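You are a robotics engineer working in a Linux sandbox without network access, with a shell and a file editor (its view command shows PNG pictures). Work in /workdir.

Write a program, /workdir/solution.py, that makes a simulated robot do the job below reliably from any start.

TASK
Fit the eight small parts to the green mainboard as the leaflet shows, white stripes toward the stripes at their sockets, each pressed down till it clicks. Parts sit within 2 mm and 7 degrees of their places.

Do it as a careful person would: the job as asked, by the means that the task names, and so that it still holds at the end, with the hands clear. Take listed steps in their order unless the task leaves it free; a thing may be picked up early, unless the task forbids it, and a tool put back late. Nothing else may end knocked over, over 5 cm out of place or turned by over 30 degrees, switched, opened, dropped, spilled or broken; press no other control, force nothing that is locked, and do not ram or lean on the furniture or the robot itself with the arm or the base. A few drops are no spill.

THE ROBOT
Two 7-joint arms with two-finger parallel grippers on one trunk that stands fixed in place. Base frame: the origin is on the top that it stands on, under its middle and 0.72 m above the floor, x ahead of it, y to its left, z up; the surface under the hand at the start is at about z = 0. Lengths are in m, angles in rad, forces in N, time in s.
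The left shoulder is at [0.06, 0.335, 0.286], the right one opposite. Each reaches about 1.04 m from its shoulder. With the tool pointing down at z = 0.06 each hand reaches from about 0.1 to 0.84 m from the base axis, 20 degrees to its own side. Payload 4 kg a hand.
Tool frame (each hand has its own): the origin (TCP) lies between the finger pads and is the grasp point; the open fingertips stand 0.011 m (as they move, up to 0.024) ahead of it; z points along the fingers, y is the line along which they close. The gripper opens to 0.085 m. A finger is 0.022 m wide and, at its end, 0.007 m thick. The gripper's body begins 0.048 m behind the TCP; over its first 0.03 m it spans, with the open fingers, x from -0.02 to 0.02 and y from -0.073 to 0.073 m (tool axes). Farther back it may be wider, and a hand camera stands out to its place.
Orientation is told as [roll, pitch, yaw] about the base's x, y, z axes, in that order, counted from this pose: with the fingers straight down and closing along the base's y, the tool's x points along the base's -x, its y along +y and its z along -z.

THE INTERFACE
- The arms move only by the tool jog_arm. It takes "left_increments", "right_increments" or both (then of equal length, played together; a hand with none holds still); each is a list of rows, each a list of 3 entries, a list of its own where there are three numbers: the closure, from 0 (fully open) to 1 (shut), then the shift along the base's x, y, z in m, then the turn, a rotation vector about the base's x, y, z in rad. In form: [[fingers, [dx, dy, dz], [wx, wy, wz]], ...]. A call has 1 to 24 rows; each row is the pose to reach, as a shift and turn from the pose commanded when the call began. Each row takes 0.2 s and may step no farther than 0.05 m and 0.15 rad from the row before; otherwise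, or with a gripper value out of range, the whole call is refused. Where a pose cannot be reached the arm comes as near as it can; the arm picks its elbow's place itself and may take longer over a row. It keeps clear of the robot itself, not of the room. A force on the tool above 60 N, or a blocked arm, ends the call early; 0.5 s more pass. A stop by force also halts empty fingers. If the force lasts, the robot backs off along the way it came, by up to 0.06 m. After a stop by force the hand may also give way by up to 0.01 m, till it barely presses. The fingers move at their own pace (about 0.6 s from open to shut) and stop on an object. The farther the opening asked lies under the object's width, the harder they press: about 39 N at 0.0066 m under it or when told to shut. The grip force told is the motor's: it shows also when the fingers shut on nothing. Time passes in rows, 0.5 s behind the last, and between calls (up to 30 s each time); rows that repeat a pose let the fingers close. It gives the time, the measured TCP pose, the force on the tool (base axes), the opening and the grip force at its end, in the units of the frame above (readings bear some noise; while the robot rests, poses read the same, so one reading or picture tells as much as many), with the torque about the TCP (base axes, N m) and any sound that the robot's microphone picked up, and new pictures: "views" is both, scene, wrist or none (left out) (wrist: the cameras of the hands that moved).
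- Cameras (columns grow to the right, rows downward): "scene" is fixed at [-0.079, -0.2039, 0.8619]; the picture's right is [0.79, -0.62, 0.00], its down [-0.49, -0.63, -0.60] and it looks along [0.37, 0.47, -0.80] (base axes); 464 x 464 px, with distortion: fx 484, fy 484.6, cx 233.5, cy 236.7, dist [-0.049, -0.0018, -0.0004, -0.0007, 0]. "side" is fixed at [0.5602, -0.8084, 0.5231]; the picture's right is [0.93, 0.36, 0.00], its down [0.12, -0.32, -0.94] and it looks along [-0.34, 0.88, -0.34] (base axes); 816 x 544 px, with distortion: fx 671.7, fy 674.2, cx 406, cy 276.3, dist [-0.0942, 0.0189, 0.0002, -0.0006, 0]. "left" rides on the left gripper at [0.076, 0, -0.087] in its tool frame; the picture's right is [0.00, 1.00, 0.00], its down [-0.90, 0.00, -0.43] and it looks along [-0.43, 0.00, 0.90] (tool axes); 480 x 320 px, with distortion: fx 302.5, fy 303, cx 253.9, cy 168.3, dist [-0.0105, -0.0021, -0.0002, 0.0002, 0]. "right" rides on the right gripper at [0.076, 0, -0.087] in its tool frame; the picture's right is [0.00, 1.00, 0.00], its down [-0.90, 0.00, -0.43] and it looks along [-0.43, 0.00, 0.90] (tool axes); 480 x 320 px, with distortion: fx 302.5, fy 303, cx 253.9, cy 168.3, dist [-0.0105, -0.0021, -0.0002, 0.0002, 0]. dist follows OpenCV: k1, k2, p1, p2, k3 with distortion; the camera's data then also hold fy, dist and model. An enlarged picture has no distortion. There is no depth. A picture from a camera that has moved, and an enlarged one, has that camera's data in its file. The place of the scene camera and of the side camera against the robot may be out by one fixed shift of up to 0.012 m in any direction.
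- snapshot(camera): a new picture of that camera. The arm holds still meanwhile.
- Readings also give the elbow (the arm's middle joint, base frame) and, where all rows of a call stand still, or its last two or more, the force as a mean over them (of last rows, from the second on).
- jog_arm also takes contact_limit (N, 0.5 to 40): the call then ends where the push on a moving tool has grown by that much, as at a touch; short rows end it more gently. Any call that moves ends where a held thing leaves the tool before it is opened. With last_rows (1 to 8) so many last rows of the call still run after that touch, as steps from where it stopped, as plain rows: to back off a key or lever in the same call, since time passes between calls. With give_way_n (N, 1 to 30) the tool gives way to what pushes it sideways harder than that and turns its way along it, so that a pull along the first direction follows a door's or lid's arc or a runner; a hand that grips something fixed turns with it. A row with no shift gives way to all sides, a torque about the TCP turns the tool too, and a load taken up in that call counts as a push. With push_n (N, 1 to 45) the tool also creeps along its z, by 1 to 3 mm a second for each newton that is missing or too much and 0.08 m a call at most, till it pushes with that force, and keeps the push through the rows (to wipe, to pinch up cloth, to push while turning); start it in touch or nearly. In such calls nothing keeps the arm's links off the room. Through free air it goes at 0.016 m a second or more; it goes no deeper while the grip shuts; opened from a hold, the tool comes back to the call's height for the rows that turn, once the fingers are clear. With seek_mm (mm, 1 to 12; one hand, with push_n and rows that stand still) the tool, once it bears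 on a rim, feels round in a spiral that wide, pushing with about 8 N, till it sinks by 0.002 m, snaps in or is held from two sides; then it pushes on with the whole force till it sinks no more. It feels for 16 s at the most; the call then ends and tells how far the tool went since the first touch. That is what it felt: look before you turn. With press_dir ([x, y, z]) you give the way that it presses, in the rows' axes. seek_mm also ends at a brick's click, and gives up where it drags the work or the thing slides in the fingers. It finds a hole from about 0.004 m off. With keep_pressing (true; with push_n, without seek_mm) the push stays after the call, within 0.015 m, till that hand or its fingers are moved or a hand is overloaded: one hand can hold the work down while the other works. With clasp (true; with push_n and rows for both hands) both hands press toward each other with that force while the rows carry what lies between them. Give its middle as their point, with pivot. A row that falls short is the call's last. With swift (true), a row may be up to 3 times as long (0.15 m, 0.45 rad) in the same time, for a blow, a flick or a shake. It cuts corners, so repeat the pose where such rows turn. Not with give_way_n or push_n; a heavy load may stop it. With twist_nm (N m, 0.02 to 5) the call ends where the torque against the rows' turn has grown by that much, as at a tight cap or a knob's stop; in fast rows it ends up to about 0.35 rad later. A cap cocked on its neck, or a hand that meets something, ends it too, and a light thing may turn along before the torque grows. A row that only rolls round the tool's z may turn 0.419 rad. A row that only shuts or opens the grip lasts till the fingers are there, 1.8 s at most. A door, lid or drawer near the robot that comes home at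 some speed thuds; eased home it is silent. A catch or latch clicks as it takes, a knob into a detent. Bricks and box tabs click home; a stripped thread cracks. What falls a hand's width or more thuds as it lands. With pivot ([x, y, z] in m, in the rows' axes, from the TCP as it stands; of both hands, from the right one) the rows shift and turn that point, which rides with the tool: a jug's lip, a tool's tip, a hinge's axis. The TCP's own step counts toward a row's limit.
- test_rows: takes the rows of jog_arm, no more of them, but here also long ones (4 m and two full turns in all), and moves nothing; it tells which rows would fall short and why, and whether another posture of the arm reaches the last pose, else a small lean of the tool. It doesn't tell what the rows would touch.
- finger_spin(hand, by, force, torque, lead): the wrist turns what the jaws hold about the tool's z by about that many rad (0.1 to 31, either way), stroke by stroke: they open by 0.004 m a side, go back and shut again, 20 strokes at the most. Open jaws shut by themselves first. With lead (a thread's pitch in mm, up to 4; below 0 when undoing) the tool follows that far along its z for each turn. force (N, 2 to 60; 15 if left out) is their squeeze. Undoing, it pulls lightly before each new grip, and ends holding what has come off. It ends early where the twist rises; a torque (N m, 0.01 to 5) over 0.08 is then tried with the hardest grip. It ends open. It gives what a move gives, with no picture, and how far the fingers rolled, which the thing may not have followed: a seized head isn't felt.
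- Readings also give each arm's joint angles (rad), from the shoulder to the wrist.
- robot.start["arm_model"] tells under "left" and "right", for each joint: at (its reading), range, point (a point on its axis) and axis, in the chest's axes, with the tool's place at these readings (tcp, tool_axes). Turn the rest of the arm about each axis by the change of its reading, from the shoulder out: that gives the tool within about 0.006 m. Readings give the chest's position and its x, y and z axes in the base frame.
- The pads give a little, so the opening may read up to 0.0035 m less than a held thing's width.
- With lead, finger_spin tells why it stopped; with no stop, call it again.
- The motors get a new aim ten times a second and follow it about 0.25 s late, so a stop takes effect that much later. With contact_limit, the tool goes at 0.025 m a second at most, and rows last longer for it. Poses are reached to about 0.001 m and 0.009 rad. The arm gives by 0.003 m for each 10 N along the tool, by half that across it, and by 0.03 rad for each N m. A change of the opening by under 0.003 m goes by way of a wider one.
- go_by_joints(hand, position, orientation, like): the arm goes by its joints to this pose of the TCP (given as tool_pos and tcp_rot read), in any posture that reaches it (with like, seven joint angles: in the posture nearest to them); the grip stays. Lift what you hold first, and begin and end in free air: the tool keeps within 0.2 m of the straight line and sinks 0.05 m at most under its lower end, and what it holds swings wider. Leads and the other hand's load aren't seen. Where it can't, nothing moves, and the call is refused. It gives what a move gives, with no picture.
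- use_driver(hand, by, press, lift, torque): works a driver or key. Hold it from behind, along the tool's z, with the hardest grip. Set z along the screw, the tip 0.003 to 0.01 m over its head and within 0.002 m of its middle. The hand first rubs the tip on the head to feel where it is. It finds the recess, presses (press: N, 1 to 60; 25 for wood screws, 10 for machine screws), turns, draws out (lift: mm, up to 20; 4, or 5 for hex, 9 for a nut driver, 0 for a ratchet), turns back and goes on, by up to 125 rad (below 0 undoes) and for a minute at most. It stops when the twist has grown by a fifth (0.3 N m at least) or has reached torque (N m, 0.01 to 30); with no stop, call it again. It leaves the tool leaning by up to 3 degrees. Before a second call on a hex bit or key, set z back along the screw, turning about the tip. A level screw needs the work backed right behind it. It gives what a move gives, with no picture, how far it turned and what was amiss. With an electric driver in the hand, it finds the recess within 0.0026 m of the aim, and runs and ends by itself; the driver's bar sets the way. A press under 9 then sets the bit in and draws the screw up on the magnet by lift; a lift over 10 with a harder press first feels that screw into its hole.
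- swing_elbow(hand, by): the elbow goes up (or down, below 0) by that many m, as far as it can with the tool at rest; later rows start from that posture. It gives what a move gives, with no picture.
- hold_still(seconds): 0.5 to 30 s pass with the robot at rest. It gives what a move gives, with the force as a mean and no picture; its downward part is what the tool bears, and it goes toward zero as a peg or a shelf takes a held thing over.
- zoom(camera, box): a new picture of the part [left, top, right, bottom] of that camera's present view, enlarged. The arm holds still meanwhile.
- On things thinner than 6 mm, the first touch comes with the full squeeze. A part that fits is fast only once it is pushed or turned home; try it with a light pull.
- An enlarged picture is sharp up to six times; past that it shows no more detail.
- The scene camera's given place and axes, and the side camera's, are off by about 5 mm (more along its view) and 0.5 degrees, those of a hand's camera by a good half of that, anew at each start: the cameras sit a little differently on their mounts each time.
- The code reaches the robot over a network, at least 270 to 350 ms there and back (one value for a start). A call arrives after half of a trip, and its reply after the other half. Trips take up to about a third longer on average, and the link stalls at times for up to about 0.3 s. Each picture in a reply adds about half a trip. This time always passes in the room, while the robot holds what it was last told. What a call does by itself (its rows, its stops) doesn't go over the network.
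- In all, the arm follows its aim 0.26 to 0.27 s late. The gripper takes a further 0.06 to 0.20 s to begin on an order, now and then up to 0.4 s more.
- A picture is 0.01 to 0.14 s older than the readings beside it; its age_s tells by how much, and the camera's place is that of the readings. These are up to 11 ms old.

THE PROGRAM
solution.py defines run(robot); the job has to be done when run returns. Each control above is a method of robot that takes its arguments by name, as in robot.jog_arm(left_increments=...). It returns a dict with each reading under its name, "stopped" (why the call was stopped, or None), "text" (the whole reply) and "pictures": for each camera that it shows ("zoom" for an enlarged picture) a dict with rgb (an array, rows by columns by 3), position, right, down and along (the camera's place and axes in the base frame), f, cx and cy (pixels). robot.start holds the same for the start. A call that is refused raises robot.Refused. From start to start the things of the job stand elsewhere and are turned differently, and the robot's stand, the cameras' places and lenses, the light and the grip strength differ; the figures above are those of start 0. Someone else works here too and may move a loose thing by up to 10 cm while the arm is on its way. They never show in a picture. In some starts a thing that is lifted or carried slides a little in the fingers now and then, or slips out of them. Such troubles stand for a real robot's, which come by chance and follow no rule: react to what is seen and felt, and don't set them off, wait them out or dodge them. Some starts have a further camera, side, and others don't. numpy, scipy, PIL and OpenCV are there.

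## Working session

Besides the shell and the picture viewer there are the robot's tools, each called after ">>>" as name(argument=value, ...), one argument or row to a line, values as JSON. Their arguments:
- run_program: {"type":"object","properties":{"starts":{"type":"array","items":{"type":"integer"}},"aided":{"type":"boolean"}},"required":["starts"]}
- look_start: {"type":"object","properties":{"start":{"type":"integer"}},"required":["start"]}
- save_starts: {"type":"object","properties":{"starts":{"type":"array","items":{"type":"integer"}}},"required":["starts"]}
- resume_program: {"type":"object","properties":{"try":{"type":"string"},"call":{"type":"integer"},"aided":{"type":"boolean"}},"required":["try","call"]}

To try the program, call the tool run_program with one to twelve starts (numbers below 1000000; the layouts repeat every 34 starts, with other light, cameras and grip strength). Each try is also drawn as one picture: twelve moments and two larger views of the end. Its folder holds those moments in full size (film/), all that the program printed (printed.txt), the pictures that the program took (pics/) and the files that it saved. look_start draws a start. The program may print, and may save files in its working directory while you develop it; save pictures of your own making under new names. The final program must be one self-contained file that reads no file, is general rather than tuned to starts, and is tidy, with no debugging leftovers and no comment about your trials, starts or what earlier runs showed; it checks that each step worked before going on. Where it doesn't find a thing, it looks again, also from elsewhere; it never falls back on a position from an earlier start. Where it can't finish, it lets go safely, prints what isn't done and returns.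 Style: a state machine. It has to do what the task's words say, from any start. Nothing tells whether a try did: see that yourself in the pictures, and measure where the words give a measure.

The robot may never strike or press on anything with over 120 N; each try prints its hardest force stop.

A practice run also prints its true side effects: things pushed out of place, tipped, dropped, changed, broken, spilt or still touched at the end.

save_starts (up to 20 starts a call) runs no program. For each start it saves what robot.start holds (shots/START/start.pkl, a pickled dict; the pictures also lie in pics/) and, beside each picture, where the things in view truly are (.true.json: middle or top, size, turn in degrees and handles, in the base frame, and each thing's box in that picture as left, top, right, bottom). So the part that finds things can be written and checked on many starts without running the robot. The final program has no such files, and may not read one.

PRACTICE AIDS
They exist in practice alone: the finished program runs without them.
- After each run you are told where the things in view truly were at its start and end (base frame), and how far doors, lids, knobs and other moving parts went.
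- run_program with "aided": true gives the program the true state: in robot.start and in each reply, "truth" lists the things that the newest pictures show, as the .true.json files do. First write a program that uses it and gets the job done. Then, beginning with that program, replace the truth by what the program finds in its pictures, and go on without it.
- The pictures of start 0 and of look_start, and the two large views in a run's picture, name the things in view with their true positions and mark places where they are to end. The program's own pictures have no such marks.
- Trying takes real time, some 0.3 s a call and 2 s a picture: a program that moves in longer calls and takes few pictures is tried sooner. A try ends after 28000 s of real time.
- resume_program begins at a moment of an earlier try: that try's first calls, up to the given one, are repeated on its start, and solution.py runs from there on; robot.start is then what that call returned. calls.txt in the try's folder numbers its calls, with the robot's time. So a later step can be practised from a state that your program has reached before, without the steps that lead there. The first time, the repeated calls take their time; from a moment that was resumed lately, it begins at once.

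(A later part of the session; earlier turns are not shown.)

>>> run_program(
  starts=[140,145,152,156,160,163,166,169],
  aided=false,
)

```text
start 140: the program ran to its end; ended at 3039 s after 1063 calls; force stops 0; side effects: none; picture: runs/032_start140/film.png
truly, at the start (base frame, m): driver module middle [0.33, 0.477, 0.012], turned 74.0 degrees; driver module middle [0.225, 0.509, 0.012], turned 9.0 degrees; driver module middle [0.147, 0.228, 0.012], turned -11.0 degrees; processor module middle [0.179, 0.18, 0.01], turned 101.0 degrees; plug-in relay middle [0.183, 0.304, 0.017], turned -55.0 degrees; flat fuse middle [0.425, 0.161, 0.002], turned -14.0 degrees; motor connector middle [0.419, 0.436, 0.011], turned -179.0 degrees; power connector middle [0.169, 0.103, 0.011], turned -126.0 degrees; thumb nut middle [0.355, -0.084, 0.022], turned -90.0 degrees; ring roller middle [0.301, -0.072, 0.019], turned -90.0 degrees; ring roller middle [0.263, -0.072, 0.019], turned -90.0 degrees; mainboard leaflet middle [0.57, 0.363, 0.133], turned -95.0 degrees; thumb nut middle [0.355, -0.136, 0.022], turned -90.0 degrees; ring roller middle [0.301, -0.11, 0.019], turned -90.0 degrees; ring roller middle [0.263, -0.11, 0.019], turned -90.0 degrees; peg holder middle [0.315, -0.11, 0.008], turned -90.0 degrees
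truly, at the end (base frame, m): driver module middle [0.331, 0.311, 0.031], turned -90.0 degrees; driver module middle [0.331, 0.235, 0.031], turned -90.0 degrees; driver module middle [0.33, 0.273, 0.032], turned -91.0 degrees; processor module middle [0.282, 0.309, 0.03], turned -90.0 degrees; plug-in relay middle [0.33, 0.195, 0.036], turned -90.0 degrees; flat fuse middle [0.277, 0.272, 0.029], turned -90.0 degrees; motor connector middle [0.275, 0.233, 0.03], turned -90.0 degrees; power connector middle [0.275, 0.195, 0.03], turned -90.0 degrees
EXP drop driver module share 0.97 at [334. 242. 131.] over board True
CARRY: induced drop
EXP drop processor module hover at [281. 306. 161.] over board True
INSERT: induced drop
EXP drop motor connector share 0.89 at [305. 254. 127.] over board True
CARRY: induced drop
REACH: the motor connector is no longer where it was
REACH: the motor connector is no longer where it was
REACH: the motor connector is no longer where it was
REACH: the motor connector is no longer where it was
REACH: the motor connector is no longer where it was
REACH: the motor connector is no longer where it was
REACH: the motor connector is no longer where it was
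REACH: the motor connector is no longer where it was
REACH: the motor connector is no longer where it was
GRASP: the fingers did not close on the motor connector as planned
REACH: the motor connector is no longer where it was
REACH: the motor connector is no longer where it was
REACH: the motor connector is no longer where it was
REACH: the motor connector is no longer where it was
REACH: the motor connector is no longer where it was
REACH: the motor connector is no longer where it was
REACH: the motor connector is no longer where it was
REACH: the motor connector is no longer where it was
REACH: the motor connector is no longer where it was
REACH: the motor connector is no longer where it was
LIFT: the motor connector has left its place in the fingers
EXP drop power connector share 0.24 at [194. 129. 116.] over board False
CARRY: induced drop
All eight parts are fitted.

start 145: the program ran to its end; ended at 816 s after 346 calls; force stops 0; side effects: none; picture: runs/032_start145/film.png
truly, at the start (base frame, m): driver module middle [0.189, 0.554, 0.012], turned -88.0 degrees; driver module middle [0.366, 0.393, 0.012], turned -124.0 degrees; driver module middle [0.246, 0.156, 0.012], turned -143.0 degrees; processor module middle [0.286, 0.659, 0.01], turned 88.0 degrees; plug-in relay middle [0.268, 0.5, 0.017], turned 169.0 degrees; flat fuse middle [0.389, 0.543, 0.002], turned 9.0 degrees; motor connector middle [0.361, 0.435, 0.011], turned -169.0 degrees; power connector middle [0.316, 0.205, 0.011], turned 177.0 degrees; thumb nut middle [0.255, 0.016, 0.022], turned -90.0 degrees; thumb nut middle [0.255, -0.036, 0.022], turned -90.0 degrees; mainboard leaflet middle [0.528, 0.379, 0.133], turned -91.0 degrees; ring roller middle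 [0.201, 0.028, 0.019], turned -90.0 degrees; ring roller middle [0.201, -0.01, 0.019], turned -90.0 degrees; reducer leaflet middle [0.529, -0.175, 0.133], turned -90.0 degrees; peg holder middle [0.215, -0.01, 0.008], turned -90.0 degrees; ring roller middle [0.163, 0.028, 0.019], turned -90.0 degrees
truly, at the end (base frame, m): driver module middle [0.231, 0.335, 0.031], turned -90.0 degrees; driver module middle [0.231, 0.373, 0.031], turned -90.0 degrees; driver module middle [0.231, 0.411, 0.031], turned -90.0 degrees; processor module middle [0.182, 0.409, 0.03], turned -90.0 degrees; plug-in relay middle [0.23, 0.295, 0.036], turned -90.0 degrees; flat fuse middle [0.177, 0.372, 0.03], turned -90.0 degrees; motor connector middle [0.175, 0.333, 0.03], turned -90.0 degrees; power connector middle [0.175, 0.295, 0.03], turned -90.0 degrees
EXP drop driver module share 0.27 at [239. 518. 114.] over board False
CARRY: induced drop
EXP drop processor module share 0.23 at [307. 538. 102.] over board False
CARRY: induced drop
All eight parts are fitted.

start 152: the program ran to its end; ended at 2252 s after 883 calls; force stops 0; side effects: none; picture: runs/032_start152/film.png
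truly, at the start (base frame, m): driver module middle [0.314, 0.374, 0.012], turned 50.0 degrees; driver module middle [0.297, 0.613, 0.012], turned 16.0 degrees; driver module middle [0.182, 0.579, 0.012], turned 169.0 degrees; processor module middle [0.116, 0.669, 0.01], turned 20.0 degrees; plug-in relay middle [0.348, 0.267, 0.017], turned 141.0 degrees; flat fuse middle [0.067, 0.442, 0.002], turned -25.0 degrees; motor connector middle [0.248, 0.137, 0.011], turned -145.0 degrees; power connector middle [0.306, 0.318, 0.011], turned 71.0 degrees; fuse holder middle [0.17, 0.505, 0.007], turned -90.0 degrees; thumb nut middle [0.255, 0.016, 0.022], turned -90.0 degrees; thumb nut middle [0.255, -0.036, 0.022], turned -90.0 degrees; ring roller middle [0.201, 0.028, 0.019], turned -90.0 degrees; ring roller middle [0.201, -0.01, 0.019], turned -90.0 degrees; peg holder middle [0.215, -0.01, 0.008], turned -90.0 degrees; ring roller middle [0.201, -0.048, 0.019], turned -90.0 degrees; reducer leaflet middle [0.529, -0.175, 0.133], turned -90.0 degrees
truly, at the end (base frame, m): driver module middle [0.231, 0.335, 0.031], turned -90.0 degrees; driver module middle [0.231, 0.411, 0.031], turned -90.0 degrees; driver module middle [0.231, 0.373, 0.031], turned -90.0 degrees; processor module middle [0.182, 0.409, 0.03], turned -90.0 degrees; plug-in relay middle [0.23, 0.294, 0.037], turned -90.0 degrees; flat fuse middle [0.177, 0.372, 0.03], turned -90.0 degrees; power connector middle [0.306, 0.318, 0.011], turned 71.0 degrees
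EXP drop driver module share 0.68 at [267. 423. 115.] over board True
CARRY: induced drop
GRASP: the fingers did not close on the relay as planned
EXP drop motor connector hover at [192. 329. 151.] over board True
INSERT: induced drop
SURVEY: no motor connector was found
SURVEY: no motor connector was found
SURVEY: no motor connector was found
SURVEY: no motor connector was found
SURVEY: no motor connector was found
SURVEY: no motor connector was found
SURVEY: no motor connector was found
SURVEY: no motor connector was found
SURVEY: no motor connector was found
SURVEY: no motor connector was found
SURVEY: no motor connector was found
SURVEY: no motor connector was found
Not fitted: motor connector, power connector

start 156: the program ran to its end; ended at 2244 s after 938 calls; force stops 0; side effects: none; picture: runs/032_start156/film.png
truly, at the start (base frame, m): driver module middle [0.023, 0.558, 0.012], turned -111.0 degrees; driver module middle [0.311, 0.418, 0.012], turned 5.0 degrees; driver module middle [0.348, 0.698, 0.012], turned -93.0 degrees; processor module middle [0.235, 0.73, 0.01], turned -176.0 degrees; plug-in relay middle [0.219, 0.406, 0.017], turned -128.0 degrees; flat fuse middle [0.148, 0.782, 0.002], turned 85.0 degrees; motor connector middle [0.279, 0.693, 0.011], turned -132.0 degrees; power connector middle [0.326, 0.583, 0.011], turned 52.0 degrees; reducer leaflet middle [0.529, 0.025, 0.133], turned -90.0 degrees; thumb nut middle [0.255, 0.164, 0.022], turned -90.0 degrees; thumb nut middle [0.255, 0.216, 0.022], turned -90.0 degrees; ring roller middle [0.201, 0.152, 0.019], turned -90.0 degrees; ring roller middle [0.201, 0.19, 0.019], turned -90.0 degrees; peg holder middle [0.215, 0.19, 0.008], turned -90.0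 degrees; lobed disc middle [0.247, -0.113, 0.022], turned -75.0 degrees; ring roller middle [0.163, 0.152, 0.019], turned -90.0 degrees
truly, at the end (base frame, m): driver module middle [0.231, 0.573, 0.031], turned -91.0 degrees; driver module middle [0.231, 0.535, 0.031], turned -90.0 degrees; driver module middle [0.231, 0.611, 0.031], turned -90.0 degrees; processor module middle [0.182, 0.609, 0.03], turned -90.0 degrees; plug-in relay middle [0.111, 0.293, 0.013], turned -83.0 degrees; flat fuse middle [0.148, 0.782, 0.002], turned 85.0 degrees; motor connector middle [0.279, 0.693, 0.011], turned -132.0 degrees; power connector middle [0.326, 0.583, 0.011], turned 52.0 degrees
GRASP: the fingers did not close on the driver module as planned
EXP drop driver module hover at [261. 534. 151.] over board True
INSERT: induced drop
EXP drop relay share 0.31 at [238. 455. 116.] over board True
CARRY: induced drop
GRASP: the hand does not get to its place
REACH: the relay is no longer where it was
SURVEY: no relay was found
GRASP: the hand does not get to its place
REACH: the relay is no longer where it was
SURVEY: no relay was found
GRASP: the hand does not get to its place
REACH: the relay is no longer where it was
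SURVEY: no relay was found
GRASP: the hand does not get to its place
REACH: the relay is no longer where it was
SURVEY: no relay was found
GRASP: the hand does not get to its place
REACH: the relay is no longer where it was
SURVEY: no relay was found
GRASP: the hand does not get to its place
REACH: the relay is no longer where it was
SURVEY: no relay was found
GRASP: the hand does not get to its place
REACH: the relay is no longer where it was
SURVEY: no relay was found
GRASP: the hand does not get to its place
Not fitted: relay, flat fuse, motor connector, power connector

start 160: the program ran to its end; ended at 934 s after 374 calls; force stops 0; side effects: none; picture: runs/032_start160/film.png
truly, at the start (base frame, m): driver module middle [0.227, 0.539, 0.012], turned 116.0 degrees; driver module middle [0.183, 0.676, 0.012], turned -130.0 degrees; driver module middle [0.259, 0.611, 0.012], turned -29.0 degrees; processor module middle [0.313, 0.369, 0.01], turned 26.0 degrees; plug-in relay middle [0.24, 0.154, 0.017], turned 136.0 degrees; flat fuse middle [0.303, 0.465, 0.002], turned 11.0 degrees; motor connector middle [0.308, 0.153, 0.011], turned 128.0 degrees; power connector middle [0.222, 0.206, 0.011], turned 173.0 degrees; thumb nut middle [0.255, 0.016, 0.022], turned -90.0 degrees; thumb nut middle [0.255, -0.036, 0.022], turned -90.0 degrees; ring roller middle [0.201, 0.028, 0.019], turned -90.0 degrees; ring roller middle [0.201, -0.01, 0.019], turned -90.0 degrees; peg holder middle [0.215, -0.01, 0.008], turned -90.0 degrees; reducer leaflet middle [0.529, -0.175, 0.133], turned -90.0 degrees; ring roller middle [0.201, -0.048, 0.019], turned -90.0 degrees; ring roller middle [0.163, 0.028, 0.019], turned -90.0 degrees
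truly, at the end (base frame, m): driver module middle [0.231, 0.335, 0.031], turned -90.0 degrees; driver module middle [0.231, 0.411, 0.031], turned -90.0 degrees; driver module middle [0.231, 0.373, 0.031], turned -90.0 degrees; processor module middle [0.182, 0.409, 0.03], turned -90.0 degrees; plug-in relay middle [0.23, 0.295, 0.036], turned -90.0 degrees; flat fuse middle [0.177, 0.372, 0.03], turned -90.0 degrees; motor connector middle [0.175, 0.333, 0.03], turned -90.0 degrees; power connector middle [0.175, 0.295, 0.03], turned -90.0 degrees
EXP drop motor connector share 0.85 at [204. 327. 139.] over board True
CARRY: induced drop
REACH: the motor connector is no longer where it was
EXP drop power connector hover at [189. 293. 154.] over board True
INSERT: induced drop
All eight parts are fitted.

start 163: the program ran to its end; ended at 1969 s after 796 calls; force stops 0; side effects: none; picture: runs/032_start163/film.png
truly, at the start (base frame, m): driver module middle [0.107, 0.65, 0.012], turned 35.0 degrees; driver module middle [0.336, 0.521, 0.012], turned -126.0 degrees; driver module middle [0.325, 0.315, 0.012], turned -64.0 degrees; processor module middle [0.251, 0.526, 0.01], turned -68.0 degrees; plug-in relay middle [0.287, 0.369, 0.017], turned -25.0 degrees; flat fuse middle [0.335, 0.479, 0.002], turned 0.0 degrees; motor connector middle [0.223, 0.197, 0.011], turned -44.0 degrees; power connector middle [0.244, 0.088, 0.011], turned -136.0 degrees; mainboard leaflet middle [0.498, 0.451, 0.133], turned -88.0 degrees; thumb nut middle [0.255, 0.016, 0.022], turned -90.0 degrees; thumb nut middle [0.255, -0.036, 0.022], turned -90.0 degrees; ring roller middle [0.201, 0.028, 0.019], turned -90.0 degrees; ring roller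 middle [0.201, -0.01, 0.019], turned -90.0 degrees; peg holder middle [0.215, -0.01, 0.008], turned -90.0 degrees; ring roller middle [0.201, -0.048, 0.019], turned -90.0 degrees; ring roller middle [0.163, 0.028, 0.019], turned -90.0 degrees
truly, at the end (base frame, m): driver module middle [0.231, 0.335, 0.031], turned -90.0 degrees; driver module middle [0.231, 0.411, 0.031], turned -90.0 degrees; driver module middle [0.231, 0.373, 0.031], turned -90.0 degrees; processor module middle [0.182, 0.409, 0.03], turned -90.0 degrees; plug-in relay middle [0.23, 0.295, 0.036], turned -90.0 degrees; flat fuse middle [0.177, 0.372, 0.03], turned -90.0 degrees; motor connector middle [0.175, 0.333, 0.03], turned -90.0 degrees; power connector middle [0.175, 0.295, 0.03], turned -90.0 degrees
GRASP: the fingers did not close on the driver module as planned
CARRY: a move was stopped: stopped (left hand): the held thing left the tool; the commanded pose is now the me
CARRY: a move was stopped: stopped (left hand): the held thing left the tool; the commanded pose is now the me
EXP drop processor module share 0.26 at [267. 497. 116.] over board False
CARRY: induced drop
LIFT: the processor module has left its place in the fingers
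EXP drop relay share 0.96 at [258. 298. 129.] over board True
CARRY: induced drop
LIFT: the flat fuse is not seen where it should be in the fingers
RECOVER: the held part does not come free
CARRY: a move was stopped: stopped (left hand): the held thing left the tool; the commanded pose is now the me
SLIDE: the fingertips did not touch the flat fuse
EXP drop flat fuse hover at [226. 375. 144.] over board True
INSERT: induced drop
EXP drop motor connector share 0.89 at [196. 321. 127.] over board True
CARRY: induced drop
GRASP: the fingers did not close on the motor connector as planned
SLIDE: the fingertips did not touch the motor connector
SLIDE: the fingertips did not touch the motor connector
CARRY: a move was stopped: stopped (right hand): the held thing left the tool; the commanded pose is now the m
EXP drop power connector share 0.89 at [199. 280. 136.] over board True
CARRY: induced drop
All eight parts are fitted.

start 166: the program ran to its end; ended at 1290 s after 498 calls; force stops 0; side effects: none; picture: runs/032_start166/film.png
truly, at the start (base frame, m): driver module middle [0.317, 0.35, 0.012], turned 136.0 degrees; driver module middle [0.285, 0.468, 0.012], turned 78.0 degrees; driver module middle [0.288, 0.174, 0.012], turned 45.0 degrees; processor module middle [0.046, 0.235, 0.01], turned -107.0 degrees; plug-in relay middle [0.367, 0.235, 0.017], turned -83.0 degrees; flat fuse middle [0.254, 0.513, 0.002], turned 180.0 degrees; motor connector middle [0.237, 0.063, 0.011], turned -156.0 degrees; power connector middle [0.309, 0.283, 0.011], turned 100.0 degrees; thumb nut middle [0.255, -0.084, 0.022], turned -90.0 degrees; thumb nut middle [0.255, -0.136, 0.022], turned -90.0 degrees; ring roller middle [0.201, -0.072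, 0.019], turned -90.0 degrees; ring roller middle [0.201, -0.11, 0.019], turned -90.0 degrees; peg holder middle [0.215, -0.11, 0.008], turned -90.0 degrees; ring roller middle [0.163, -0.072, 0.019], turned -90.0 degrees; mainboard leaflet middle [0.505, 0.337, 0.133], turned -88.0 degrees; ring roller middle [0.163, -0.11, 0.019], turned -90.0 degrees
truly, at the end (base frame, m): driver module middle [0.231, 0.311, 0.031], turned -90.0 degrees; driver module middle [0.231, 0.273, 0.031], turned -91.0 degrees; driver module middle [0.231, 0.235, 0.031], turned -90.0 degrees; processor module middle [0.182, 0.309, 0.03], turned -90.0 degrees; plug-in relay middle [0.23, 0.195, 0.036], turned -90.0 degrees; flat fuse middle [0.177, 0.272, 0.029], turned -90.0 degrees; motor connector middle [0.175, 0.233, 0.03], turned -91.0 degrees; power connector middle [0.175, 0.195, 0.03], turned -90.0 degrees
GRASP: the fingers did not close on the driver module as planned
CARRY: a move was stopped: stopped (right hand): the held thing left the tool; the commanded pose is now the m
CARRY: a move was stopped: stopped (right hand): the held thing left the tool; the commanded pose is now the m
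CARRY: a move was stopped: stopped (left hand): the held thing left the tool; the commanded pose is now the me
EXP drop flat fuse share 0.66 at [242. 212. 111.] over board True
CARRY: induced drop
GRASP: the fingers came down on something
LIFT: the lift of the motor connector was stopped
REACH: there is no free route
All eight parts are fitted.

start 169: the program ran to its end; ended at 1161 s after 479 calls; force stops 0; side effects: none; picture: runs/032_start169/film.png
truly, at the start (base frame, m): driver module middle [0.06, 0.751, 0.012], turned -82.0 degrees; driver module middle [0.312, 0.731, 0.012], turned -1.0 degrees; driver module middle [0.05, 0.67, 0.012], turned 130.0 degrees; processor module middle [0.323, 0.541, 0.01], turned 52.0 degrees; plug-in relay middle [0.262, 0.407, 0.017], turned 133.0 degrees; flat fuse middle [0.235, 0.702, 0.002], turned -126.0 degrees; motor connector middle [0.178, 0.29, 0.011], turned -87.0 degrees; power connector middle [0.084, 0.557, 0.011], turned 132.0 degrees; reducer leaflet middle [0.529, 0.025, 0.133], turned -90.0 degrees; thumb nut middle [0.255, 0.164, 0.022], turned -90.0 degrees; thumb nut middle [0.255, 0.216, 0.022], turned -90.0 degrees; ring roller middle [0.201, 0.152, 0.019], turned -90.0 degrees; lobed disc middle [0.247, -0.113, 0.022], turned -75.0 degrees; ring roller middle [0.201, 0.19, 0.019], turned -90.0 degrees; peg holder middle [0.215, 0.19, 0.008], turned -90.0 degrees; ring roller middle [0.163, 0.152, 0.019], turned -90.0 degrees
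truly, at the end (base frame, m): driver module middle [0.231, 0.611, 0.031], turned -90.0 degrees; driver module middle [0.231, 0.573, 0.031], turned -90.0 degrees; driver module middle [0.231, 0.535, 0.031], turned -90.0 degrees; processor module middle [0.182, 0.609, 0.03], turned -90.0 degrees; plug-in relay middle [0.23, 0.495, 0.036], turned -90.0 degrees; flat fuse middle [0.177, 0.572, 0.029], turned -90.0 degrees; motor connector middle [0.175, 0.533, 0.03], turned -90.0 degrees; power connector middle [0.175, 0.495, 0.03], turned -90.0 degrees
EXP drop driver module share 0.08 at [ 67. 662. 116.] over board False
CARRY: induced drop
EXP drop relay share 0.43 at [247. 438. 112.] over board False
CARRY: induced drop
ALIGN: the part sits so that the fingers would meet the board's fittings
EXP drop motor connector hover at [174. 556. 152.] over board True
INSERT: induced drop
EXP drop power connector share 0.20 at [ 91. 724. 104.] over board False
CARRY: induced drop
All eight parts are fitted.
```

```bash
cd /workdir; ls; ls dev; wc -l src/*.py; cat dev/build.sh; ls -d runs/* 2>/dev/null | tail -20; ls | head -50
```

```text
dev
pics
runs
shots
solution.py
src
start0
view
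after.sh
armchk.py
armchk2.py
board.pkl
brief.sh
build.sh
cal0.py
cal1.py
cal2.py
cal3.py
clicks.py
col1.py
col2.py
col3.py
common.py
drops.py
drops2.py
ds0.py
ds1.py
ds2.py
ds3.py
ds4.py
ed.py
ex_base.py
ex_kin.py
exp.sh
exp_chan.py
exp_cock.py
exp_drop.py
exp_fuse.py
exp_resume.py
exp_slide.py
explore8.py
find0.py
find1.py
find2.py
fing.py
fitboard.py
fitboard2.py
fitmodel.py
fitparts.py
fuse1.py
fuse2.py
fz.py
hard0.py
held0.py
held1.py
hook.py
ins.py
k0.py
k1.py
lay.py
lay2.py
leaf0.py
mo.py
mont.py
mount006.pkl
parts1.py
plan0.py
r2.py
rec0.py
rec1.py
rec2.py
rec3.py
rect.py
room.py
sh1.py
show.py
stress.sh
t1.py
t10.py
t11.py
t12.py
t13.py
t2.py
t3.py
t4.py
t5.py
t6.py
t7.py
t8.py
t9.py
truth.py
    84 src/a_head.py
    81 src/b_shape.py
   102 src/c_models.py
   185 src/d_view.py
    35 src/e_search.py
   300 src/f_find.py
   179 src/g_arm.py
   533 src/h_plan.py
   150 src/i_rig.py
   616 src/j_job.py
  2265 total
#!/bin/sh
cd /workdir; cat src/*.py > solution.py
[ "$1" = final ] || cat dev/hook.py >> solution.py
[ -n "$2" ] && echo "$2" >> solution.py
python3 -c "import solution"; rm -rf __pycache__
runs/025_start128
runs/025_start129
runs/025_start131
runs/026_start116
runs/027_start116
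runs/028_start116
runs/029_start116
runs/030_start116
runs/031_start116
runs/031_start129
runs/031_start132
runs/031_start134
runs/032_start140
runs/032_start145
runs/032_start152
runs/032_start156
runs/032_start160
runs/032_start163
runs/032_start166
runs/032_start169
dev
pics
runs
shots
solution.py
src
start0
view
```

```bash
cd /workdir; cat src/j_job.py
```

```text
# ---------------------------------------------------------------- the job

FOUND, SHOWN = 0.3, 0.22    # the agreement that finds a thing, and that confirms an expected one
HOVER = 0.007               # the pins' height over the socket at the last look
MOST_SETBACKS = 36          # for one socket
SETBACKS_TO_RENEW = 10      # after so many, everything is measured afresh
SILENT_TRIES = 3            # how often a part that sticks in its socket without a click is gripped anew
STATIONS = ((0, -0.02), (-0.22, 0), (0.17, 0), (-0.1, -0.15), (0.1, -0.15), (-0.1, 0.11), (0.1, 0.11),
            (-0.26, -0.17), (-0.28, 0.15), (0.25, -0.17), (0.26, 0.13), (-0.37, 0), (0, -0.26))

State = enum.Enum("State", "FIND_BOARD PARK CALIBRATE SURVEY CHOOSE REACH SLIDE GRASP LIFT CARRY "
                           "ALIGN INSERT PUSH_HOME RELEASE CHECK SET_DOWN REFIND RECOVER FINISH DONE")


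def level_distance(first, second):
    return np.linalg.norm((first - second)[:2])


class Job:
    """The state machine: each state is the method of its name and returns the next state."""

    def __init__(self, robot):
        self.rig, self.bench = Rig(robot), Bench()
        self.hand = None            # the hand at work; the other one is parked
        self.calibrated = set()
        self.move = None            # the transfer under way
        self.held = None            # the pose of its part in the tool frame, while it is held
        self.taken_at = None        # the tool's pose at the part, once it may have touched it
        self.lost_near = []         # where to look first for a part that has gone
        self.strayed = set()        # the kinds of which a part may lie anywhere and any way up
        self.renewals = 0           # how often all was measured afresh for this socket
        self.surveyed = False       # whether the whole table has been looked over
        self.silent = []            # a socket for each time that a part was left in it without a click
        self.presses = 0
        self.setbacks, self.shunned, self.false_spots = 0, [], []

    def run(self):
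        state = State.FIND_BOARD
        while state is not State.DONE:
            try:
                state = getattr(self, state.name.lower())()
            except (Setback, self.rig.robot.Refused, ArithmeticError, LookupError, ValueError, TypeError) as setback:
                print(f"{state.name}: {setback}")
                self.setbacks += 1
                if self.move is not None:
                    self.shunned.append((self.move.hand, self.move.grip.family))
                if state is State.FINISH or self.setbacks > MOST_SETBACKS + 3:
                    state = State.DONE
                else:
                    state = State.RECOVER
        self.report()

    def report(self):
        left = [SOCKETS[socket][0].name for socket in self.open_sockets()]
        print("Not fitted: " + ", ".join(left) if left else "All eight parts are fitted.")

    # What is left to do.

    def open_sockets(self, kind=None):
        return [socket for socket, row in enumerate(SOCKETS)
                if socket not in self.bench.seated and kind in (None, row[0])]

    def loose(self, kind):
        return [part for part in self.bench.loose if part.kind is kind]

    def wanted(self, kind):
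        """How many loose things of a kind there should be."""
        return 1 if kind is HOLDER else len(self.open_sockets(kind))

    def missing(self, kinds):
        return any(len(self.loose(kind)) < self.wanted(kind) for kind in kinds)

    # Moving the arms.

    def blocks_now(self, hand):
        return self.bench.standing_blocks() + arm_blocks(other_hand(hand), self.rig.joints(other_hand(hand)))

    def travel(self, hand, joints, opening=None):
        """Takes an arm to a posture along a free route, with the fingers at this opening on arrival."""
        rig = self.rig
        if opening is not None and opening < rig.opening(hand) - 0.002:
            rig.set_opening(hand, opening)
        balls = hand_balls(round(rig.opening(hand), 3))
        if self.held is not None:
            balls = np.vstack([balls, load_balls(self.move.part.kind, self.held)])
        low = self.bench.low_blocks() if self.bench.board is not None else []
        path = route(hand, rig.joints(hand), joints, balls, self.blocks_now(hand), low)
        if path is None:
            raise NoRoute("there is no free route")
        rig.follow(hand, path)
        if opening is not None and opening > rig.opening(hand) + 0.002:
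            rig.set_opening(hand, opening)

    def employ(self, hand):
        """Makes this the hand at work and parks the other."""
        if self.hand not in (None, hand):
            self.travel(self.hand, self.bench.parking[self.hand])
        self.hand = hand

    def look_at(self, hand, target, distances, unlike=()):
        """Points a hand's camera at a target, turned unlike the given tool poses; tells if it can."""
        cost, joints = viewpoints(hand, target, distances, self.bench.tall_blocks(hand))
        if not len(cost):
            return False
        cost = cost + 0.35 * swing(joints, self.rig.joints(hand))
        tools = forward(hand, joints)[2]
        for tool in unlike:
            cosine = (np.einsum("nij,ij->n", tools[:, :3, :3], tool[:3, :3]) - 1) / 2
            cost += 2.5 * np.exp(2 * (cosine - 1)) + np.exp(12 * (tools[:, 2, :3] @ tool[2, :3] - 1))
        self.employ(hand)
        for row in np.argsort(cost)[:30:10]:
            with contextlib.suppress(NoRoute):
                self.travel(hand, joints[row], FULL_OPENING)
                return True
        return False

    def withdraw(self):
        """Takes the hand up and back to its stand-off."""
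        tool = self.rig.aim[self.hand]
        if self.rig.jog(self.hand, [shifted(tool, RISE * Z), stand_off(tool)], pace=0.012):
            raise Setback("the hand was stopped on its way up")

    # Looking.

    def hidden(self, view, point):
        """Whether a point is out of the picture or behind the robot or something tall."""
        arms = [item for hand in HANDS for item in arm_blocks(hand, self.rig.joints(hand))
                if gap(view.eye[None], 0, [item]) > 0]
        rays = unit(point + 0.009 * np.array([X, -X, Y, -Y]) @ view.frame[:3, :3].T - view.eye)
        return (not view.holds(view.project(point), 0.012 / view.pixel_size(point))
                or not sight_is_clear(view.eye, point + 0.01 * Z, self.bench.standing_blocks() + arms)
                or np.isfinite(cast_scene(view.cover, view.eye, rays)[0]).any())

    def identify(self, camera, kind, place, hints=()):
        """Looks closely at a place for a part of a kind; notes what it finds and returns it if it is that."""
        bench, strayed = self.bench, kind in self.strayed
        view = self.rig.zoom(camera, place, kind.shape.radius + 0.016)
        others = bench.bodies() + [(part.kind.rough, part.frame) for part in bench.loose
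                                   if view.offset(place, part.centre) > 0.016]
        hints = list(hints) + [shifted(bench.seat(socket), share * kind.plug * Z) for socket in self.open_sockets(kind)
                               for share in (0.1, 0.6) if view.offset(place, bench.seat(socket)[:3, 3]) < 0.03]
        part = Part(kind, *locate_part(view, kind, place, bench.grounds(place), others, strayed, hints))
        if kind is RELAY and part.agreement > FOUND and bench.beside_board(part.centre) > 0:
            holder = Part(HOLDER, *locate_part(view, HOLDER, place, [0.0], others, False))
            part = max(part, holder, key=lambda option: option.agreement)
        if part.agreement < FOUND + 0.1 * (part.kind is HOLDER) or (
                not strayed and bench.beside_board(part.centre) < 0.4 * part.kind.shape.size.min()):
            self.false_spots.append((kind, place))
            return None
        rivals = [other for other in bench.loose if level_distance(other.centre, part.centre) < 0.012]
        if any(other.agreement > part.agreement for other in rivals):
            return None
        bench.loose = [other for other in bench.loose if other not in rivals] + [part]
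        if len(self.loose(part.kind)) > self.wanted(part.kind):
            bench.loose.remove(self.loose(part.kind)[0])
        return part if part in self.loose(kind) else None

    def worth_a_look(self, view, kind, place, around):
        """Whether a spot of a kind's colour may be a part that is missing, or one moved close to `around`."""
        bench = self.bench
        if any(kind is other and level_distance(place, spot) < 0.015 for other, spot in self.false_spots):
            return False
        if any(view.offset(place, part.centre) < part.kind.shape.radius for part in bench.loose
               if kind is not RELAY or part.kind is not HOLDER):
            return False
        on_table = bench.beside_board(place) > (0.003 if kind.plain else -0.009)
        if self.missing([kind]):
            return on_table or kind in self.strayed
        close = around is not None and level_distance(place, around) < 0.07
        return close and on_table and kind is not HOLDER and self.wanted(kind) > 0

    def take_stock(self, camera, around=None):
        """Brings the list of loose parts up to date with a new picture; `around` is a place just examined."""
        bench, view = self.bench, self.rig.snapshot(camera)
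        screens = [(LEAFLET, bench.leaflet)]
        seen = [spot for spot in spots(view, bench.board, bench.bodies(), screens) if not self.hidden(view, spot[1])]
        for part in list(bench.loose):
            there = any(kind is part.kind and view.offset(place, part.centre) < 0.6 * kind.shape.radius
                        for kind, place in seen)
            examined = around is not None and level_distance(part.centre, around) < 0.015
            if not (there or examined or part.kind is HOLDER or self.hidden(view, part.centre)):
                bench.loose.remove(part)
                self.identify(camera, part.kind, part.centre, [part.frame])
        for kind, place in seen:
            if self.worth_a_look(view, kind, place, around):
                self.identify(camera, kind, place)

    def register(self, camera):
        """Corrects a fixed camera's pose so that it sees the board where the board is."""
        view = self.rig.zoom(camera, self.bench.board[:3, 3], 0.14)
        frame, agreement = refit_board(view, self.bench.board, 0.04, self.bench.fitted_bodies())
        if agreement > FOUND:
            error = apply(frame, BOARD.centre) - apply(self.bench.board, BOARD.centre)
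            self.rig.mount[camera] = shifted(view.frame, -error)
        return agreement > FOUND

    def check_width(self):
        if abs(self.rig.opening(self.hand) - self.move.grip.width) > 0.003:
            raise Setback(f"the {self.move.part.kind.name} has left its place in the fingers")

    def look_in_hand(self):
        """Measures how the part sits in the fingers; returns the picture that showed it."""
        rig, kind = self.rig, self.move.part.kind
        self.check_width()
        tool = rig.tool(self.hand)
        view = rig.zoom(self.hand, apply(tool @ self.held, kind.shape.centre * (1, 1, 0.5)), kind.shape.radius + 0.014)
        held, agreement = locate_held(view, kind, tool, self.held, self.bench.bodies())
        if agreement < SHOWN:
            raise Setback(f"the {kind.name} is not seen where it should be in the fingers")
        self.held = held
        return view

    def is_seated(self, socket):
        """Whether the hand's camera shows the part in its seat, the right way round."""
        kind, seat = SOCKETS[socket][0], self.bench.seat(socket)
        view = self.rig.zoom(self.hand, apply(seat, kind.shape.centre), kind.shape.radius + 0.012)
        others = [(BOARD, self.bench.board)] + self.bench.fitted_bodies(without=socket)
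        frame, agreement = fit_edges([view], kind.shape, seat, slack_of([0.0015] * 3, [0.03] * 3), FINE, others)
        distance, angle = apart(frame, seat)
        return agreement > SHOWN and distance < 0.0025 and angle < 0.12

    # The states.

    def board_views(self):
        """Pictures in which to seek the board: the first ones, then new ones from elsewhere."""
        for camera in self.rig.fixed_cameras + list(HANDS):
            yield camera, self.rig.view(camera)
        for hand, y in (("right", 0.0), ("left", 0.5), ("right", 0.25), ("right", -0.3)):
            self.bench.parking = {name: self.rig.joints(name) for name in HANDS}
            self.hand = None
            if self.look_at(hand, np.array([0.28, y, 0]), [0.48]):
                for camera in [hand] + self.rig.fixed_cameras:
                    yield camera, self.rig.snapshot(camera)

    def find_board(self):
        for camera, view in self.board_views():
            guess, agreement = locate_board(view)
            if agreement > 0.2:
                frame, agreement = refit_board(self.rig.zoom(camera, guess[:3, 3], 0.13), guess, 0.006)
                if agreement > FOUND:
                    self.bench.board = level(frame)
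                    return State.PARK
        print("The mainboard was not found.")
        return State.DONE

    def park(self):
        """Finds the leaflet and clears both arms away from the board."""
        rig, bench = self.rig, self.bench
        bench.leaflet = locate_leaflet([rig.view(camera) for camera in rig.fixed_cameras], bench.board)[0]
        self.hand = None
        for hand in sorted(HANDS, key=lambda name: -level_distance(rig.tool(name)[:3, 3], bench.board[:3, 3])):
            bench.parking[hand] = parking_posture(hand, bench.standing_blocks(), bench.board, rig.joints(hand))
            self.travel(hand, bench.parking[hand])
        bench.leaflet = locate_leaflet([rig.snapshot(camera) for camera in rig.fixed_cameras], bench.board)[0]
        return State.CALIBRATE

    def calibrate(self):
        """Measures the board and the mount of a hand's camera from several sides."""
        rig, bench = self.rig, self.bench
        target = apply(bench.board, BOARD.centre)
        hand = self.move.hand if self.move else min(
            HANDS, key=lambda name: abs(level_distance(SHOULDER[name], target) - 0.42))
        tools, sightings, views, guess = [], [], [], bench.board
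        while True:
            if len(tools) > 8 or not self.look_at(hand, apply(guess, BOARD.centre),
                                                  [0.21, 0.26] if sightings else [0.3], tools):
                raise Setback(f"the {hand} hand's camera gave no agreeing views of the board")
            view = rig.snapshot(hand)
            tools.append(rig.tool(hand))
            span = 0.02 if sightings or self.calibrated else 0.06
            frame, agreement = refit_board(view, guess, span, bench.fitted_bodies())
            if agreement > FOUND:
                sightings.append((tools[-1], inverse(view.frame) @ frame))
                views.append(view)
                guess = level(frame)
< truncated lines 276-336 >
...].centre]
            self.bench.loose.remove(self.loose(kind)[0])
            raise Setback(f"no way was found to take the {kind.name}")
        return State.REACH if self.move.hand in self.calibrated else State.CALIBRATE

    def reach(self):
        """Goes to the stand-off and looks whether the part and its neighbours lie as planned."""
        move, bench = self.move, self.bench
        self.employ(move.hand)
        self.travel(move.hand, move.joints, move.grip.width + move.grip.spare)
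        planned = move.part
        bench.loose.remove(planned)
        move.part = self.identify(move.hand, planned.kind, planned.centre, [planned.frame])
        before = list(bench.loose)
        self.false_spots = [spot for spot in self.false_spots if spot[0] is not planned.kind]
        self.take_stock(move.hand, around=planned.centre)
        if move.part is None:
            self.lost_near = [planned.centre]
            raise Setback(f"the {planned.kind.name} is no longer where it was")
        if planned.kind.symmetric and apart(move.part.frame, planned.frame)[1] > 2.5:
            move.part.frame = move.part.frame @ pose(rotation=HALF_TURN)
        distance, angle = apart(move.part.frame, planned.frame)
        newcomers = [part for part in bench.loose if level_distance(part.centre, planned.centre) < 0.1
                     and all(level_distance(part.centre, other.centre) > 0.004 for other in before)]
        if distance > 0.004 or angle > 0.12 or newcomers or move.part not in bench.loose:
            self.setbacks += 0.5
            return State.CHOOSE
        return State.GRASP if move.grip.width else State.SLIDE

    def approach(self):
        """Takes the hand from the stand-off to just over the part; returns the tool's pose at the part."""
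        target = self.move.part.frame @ self.move.grip.tool
        if self.rig.jog(self.hand, [stand_off(target), shifted(target, RISE * Z)], pace=0.012, contact_limit=5):
            raise Setback("the hand met something on its way to the part")
        self.rig.settle(self.hand, shifted(target, RISE * Z), 1.2 * MM)
        self.taken_at = target
        return target

    def slide(self):
        """Presses lightly on the part and draws it along the table."""
        rig, hand, move = self.rig, self.hand, self.move
        self.approach()
        if not rig.jog(hand, [shifted(rig.aim[hand], -(RISE + 0.006) * Z)], pace=0.0015, contact_limit=2):
            raise Setback(f"the fingertips did not touch the {move.part.kind.name}")
        start = move.part.centre
        step = np.r_[apply(move.goal, move.part.kind.shape.centre) - start,
                     turn_vector(move.goal @ inverse(move.part.frame))]
        self.bench.slides.append((start, step))
        path = [nudged(rig.aim[hand], share * step, start) for share in (0.25, 0.5, 0.75, 1)]
        rig.jog(hand, path, pace=0.003, push_n=4, press_dir=[0, 0, -1])
        rig.aim[hand] = rig.tool(hand)
        self.withdraw()
        self.bench.loose.remove(move.part)
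        self.setbacks += 0.5
        return State.REFIND

    def grasp(self):
        """Comes down over the part, feeling its way, and shuts the fingers."""
        rig, hand, move = self.rig, self.hand, self.move
        target, balls = self.approach(), hand_balls(move.grip.width)
        on_table = (carried(target, balls)[:, 2] - balls[:, 3]).min() < 1.5 * MM
        across = unit(np.cross(target[:3, 1], Z))
        for tries_left in (3, 2, 1, 0):
            depth = rig.tool(hand)[2, 3] - target[2, 3] + 1.2 * MM * on_table
            rig.jog(hand, [shifted(rig.aim[hand], -depth * Z)], pace=0.0015, contact_limit=3)
            miss = rig.tool(hand)[:3, 3] - target[:3, 3]
            if abs(miss @ across) < (0.8 * MM if on_table else 2 * MM) or not tries_left:
                break
            rig.jog(hand, [shifted(rig.aim[hand], 0.003 * Z - 0.6 * miss * (1, 1, 0))])
        if miss[2] > 2.5 * MM:
            raise Setback("the fingers came down on something")
        if abs(miss @ across) > (1.8 * MM if on_table else 4 * MM):
            raise Setback("the hand does not get to its place")
        rig.set_opening(hand, 0)
        self.taken_at = rig.tool(hand)
        if abs(rig.opening(hand) - move.grip.width) > 2 * MM:
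            raise Setback(f"the fingers did not close on the {move.part.kind.name} as planned")
        slip = (inverse(self.taken_at) @ target)[:3, 3] * (1, 0, 1)
        self.held = shifted(inverse(move.grip.tool), slip)
        self.bench.loose.remove(move.part)
        return State.LIFT

    def lift(self):
        """Lifts the part, unless it proves to be fast in its socket, and looks how it is held."""
        rig, hand, move = self.rig, self.hand, self.move
        tool = rig.aim[hand]
        if rig.jog(hand, [shifted(tool, RISE * Z)], pace=0.002, contact_limit=5):
            for socket in self.open_sockets(move.part.kind):
                for seat in self.bench.seats(socket):
                    if alike(seat, move.part.frame, move.part.kind.plug + 0.003, 0.3):
                        move.socket, move.goal, self.presses = socket, seat, 0
                        return State.PUSH_HOME
            raise Setback(f"the {move.part.kind.name} did not come up with the hand")
        if rig.jog(hand, [stand_off(tool)], pace=0.012):
            raise Setback(f"the lift of the {move.part.kind.name} was stopped")
        view, kind = self.look_in_hand(), move.part.kind
        if move.socket is not None and seems_reversed(view, kind, self.held_frame(), self.bench.bodies()):
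            raise Setback(f"the {kind.name} seems to be the other way round")
        return State.CARRY

    def carry(self):
        """Takes the part to the stand-off over its goal."""
        move, hand = self.move, self.hand
        tall, low = self.bench.tall_blocks(hand), self.bench.low_blocks()
        grips = [Grip(inverse(self.held), move.grip.width), move.grip]
        cost, joints = visit_costs(hand, move.part.kind, grips, move.goal, tall, low, TIGHT)
        cost = cost + 0.2 * swing(joints, self.rig.joints(hand)) + [[0], [1]]
        if not np.isfinite(cost).any():
            raise Setback("the goal cannot be reached with this grip")
        self.travel(hand, joints[np.unravel_index(cost.argmin(), cost.shape)])
        self.presses = 0
        return State.SET_DOWN if move.socket is None else State.ALIGN

    def align(self):
        """Hovers over the socket and sets the part true to it by what one picture shows of both."""
        rig, hand, bench, move = self.rig, self.hand, self.bench, self.move
        kind, seat = move.part.kind, move.goal
        for _ in range(4):
            hover = shifted(seat @ inverse(self.held), (kind.plug + HOVER) * Z)
            if rig.jog(hand, [hover], pace=0.012, contact_limit=5):
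                raise Setback("the hand was stopped on its way to the socket")
            view = self.look_in_hand()
            others = bench.fitted_bodies() + [(kind.shape, self.held_frame())]
            board, agreement = fit_edges([view], BOARD, bench.board, slack_of([0.001, 0.001, 0.0001], [0.0003] * 3),
                                         FINE, others)
            if agreement > FOUND:
                seat = board @ inverse(bench.board) @ move.goal
            target = seat @ inverse(self.held)
            balls = hand_balls(move.grip.width, TIGHT)
            if gap(carried(move.goal @ inverse(self.held), balls), balls[:, 3], bench.low_blocks()) < -1.0 * MM:
                raise Setback("the part sits so that the fingers would meet the board's fittings")
            distance, angle = apart(shifted(target, (kind.plug + HOVER) * Z), hover)
            if distance < 0.003 and angle < 0.08:
                break
        low_hover = shifted(target, (kind.plug + 0.003) * Z)
        if not rig.jog(hand, [low_hover], pace=0.003, contact_limit=4):
            rig.settle(hand, low_hover, 0.8 * MM)
        return State.INSERT

    def held_frame(self):
        return self.rig.tool(self.hand) @ self.held

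    def height_left(self):
        """How far the held part stands over its seat."""
        return self.held_frame()[2, 3] - self.move.goal[2, 3]

    def insert(self):
        """Feels for the socket's holes, giving way about the pins, and presses the part in."""
        rig, hand = self.rig, self.hand
        pins = (self.held_frame() - rig.tool(hand))[:3, 3]
        rig.clicked = False
        rig.press_down(hand, 25 + 7 * self.presses, seek_mm=3 + self.presses, pivot=pins.tolist())
        return State.RELEASE if rig.clicked else State.PUSH_HOME

    def straighten(self):
        """Turns a part that stands cocked in its socket upright about its pins."""
        rig, hand, frame = self.rig, self.hand, self.held_frame()
        lean = np.cross(frame[:3, 2], self.move.goal[:3, 2])
        if np.linalg.norm(lean) > 0.05:
            upright = nudged(rig.aim[hand], np.r_[0, 0, 0, lean], apply(frame, 0.7 * self.move.part.kind.plug * Z))
            rig.jog(hand, [upright], pace=0.001, contact_limit=10)

    def push_home(self):
        """Presses straight on a part whose pins are in; without a click it is drawn out lightly for a new try."""
        rig, hand, kind = self.rig, self.hand, self.move.part.kind
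        self.presses += 1
        self.check_width()
        with contextlib.suppress(Setback):
            self.look_in_hand()
        if self.height_left() < kind.plug - 0.0015:
            self.straighten()
            rig.press_down(hand, min(20 + 8 * self.presses, 42))
            if rig.clicked:
                return State.RELEASE
            self.check_width()
        clear = shifted(rig.aim[hand], max(kind.plug + HOVER - self.height_left(), 0.004) * Z)
        caught = rig.jog(hand, [clear], pace=0.001, contact_limit=5 + np.clip(rig.force(hand)[2], 0, 20))
        if caught:
            return State.PUSH_HOME if self.presses < 3 else State.RELEASE
        if self.presses < 3:
            return State.ALIGN
        raise Setback(f"the {kind.name} does not go into its socket")

    def release(self):
        self.rig.set_opening(self.hand, self.move.grip.width + TIGHT)
        self.held = None
        self.withdraw()
        return State.REFIND if self.move.socket is None else State.CHECK

    def refind(self):
        """Looks how a part that was set down or slid has come to rest."""
        kind = self.move.part.kind
        place = apply(self.move.goal, kind.shape.centre)
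        self.strayed.add(kind)
        self.lost_near, self.setbacks = [place], self.setbacks + 0.5
        self.identify(self.hand, kind, place)
        return State.CHOOSE

    def check(self):
        """Confirms by picture that the part is in its seat; one that gave no click is first gripped anew."""
        socket, kind = self.move.socket, self.move.part.kind
        place = apply(self.bench.seat(socket), kind.shape.centre)
        self.lost_near = [place]
        if not self.rig.clicked and self.silent.count(socket) < SILENT_TRIES:
            self.silent.append(socket)
            raise Setback(f"the {kind.name} gave no click")
        self.bench.seated.add(socket)
        if not (self.is_seated(socket) or self.look_at(self.hand, place, [0.2, 0.25], [self.rig.tool(self.hand)])
                and self.is_seated(socket)):
            self.bench.seated.remove(socket)
            raise Setback(f"the {kind.name} is not seen in its seat")
        if not self.rig.clicked:
            print(f"The {kind.name} is fast in its seat but was not heard to click.")
        self.rig.clicked, self.lost_near = False, []
        self.setbacks, self.renewals, self.shunned, self.bench.slides = 0, 0, [], []
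        return State.CHOOSE

    def set_down(self):
        """Lowers the part till it touches the table."""
        rig, hand, move = self.rig, self.hand, self.move
        if self.presses == 0:
            self.look_in_hand()
        target = move.goal @ inverse(self.held)
        if not rig.jog(hand, [shifted(target, 0.008 * Z)], pace=0.012, contact_limit=4):
            rig.jog(hand, [shifted(target, -0.002 * Z)], pace=0.001, contact_limit=2)
        return State.RELEASE

    def recover(self):
        """Gets the hand free and empty after a setback."""
        rig, hand, move = self.rig, self.hand, self.move
        if self.taken_at is not None:
            self.strayed.add(move.part.kind)
            if move.part in self.bench.loose:
                self.bench.loose.remove(move.part)
                self.lost_near = [move.part.centre]
        if self.bench.board is None:
            return State.FIND_BOARD
        if len(self.bench.parking) < len(HANDS) or hand is None:
            return State.PARK
        if self.held is not None and rig.opening(hand) > 0.003 and self.setbacks <= MOST_SETBACKS + 2:
            return self.put_aside()
        if self.held is not None:
            ends = np.array([rig.tool(hand)[:3, 3], move.part.centre]) * (1, 1, 0) + 0.02 * Z
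            self.lost_near = [ends.mean(0), *ends] if level_distance(*ends) > 0.1 else [ends[0]]
            self.held = None
        if rig.closure[hand] == 1 and move is not None:
            rig.set_opening(hand, max(rig.opening(hand), move.grip.width) + TIGHT)
        if rig.tool(hand)[2, 3] < 0.09:
            self.withdraw()
        return State.CHOOSE if self.calibrated else State.CALIBRATE

    def put_aside(self):
        """Turns the transfer under way into one that sets the held part down on the table."""
        rig, hand, move = self.rig, self.hand, self.move
        tool = rig.aim[hand]
        if tool[2, 3] < 0.1 and rig.jog(hand, [shifted(tool, RISE * Z), stand_off(tool)], pace=0.006, contact_limit=8):
            self.held = None
            raise Setback("the held part does not come free")
        move.socket, self.presses = None, 1
        place = resting_place(self.bench, hand, move.part, Grip(inverse(self.held), move.grip.width), rig.joints(hand))
        move.goal, joints = place or (self.taken_at @ self.held, move.joints)
        self.travel(hand, joints)
        return State.SET_DOWN

    def finish(self):
        """Looks over the whole board once more and takes the hands clear."""
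        bench = self.bench
        if not self.open_sockets() and self.look_at(self.hand, apply(bench.board, BOARD.centre), [0.26, 0.32]):
            view = self.rig.snapshot(self.hand)
            for socket in sorted(bench.seated):
                others = [(BOARD, bench.board)] + bench.fitted_bodies(without=socket)
                slack = slack_of([0.001] * 3, [0.02] * 3)
                agreement = fit_edges([view], SOCKETS[socket][0].rough, bench.seat(socket), slack, FINE[:2], others)[1]
                if agreement < SHOWN and not self.is_seated(socket):
                    print(f"The {SOCKETS[socket][0].name} clicked but is not clearly seen in its seat.")
        self.travel(self.hand, bench.parking[self.hand])
        return State.DONE


def run(robot):
    Job(robot).run()
```

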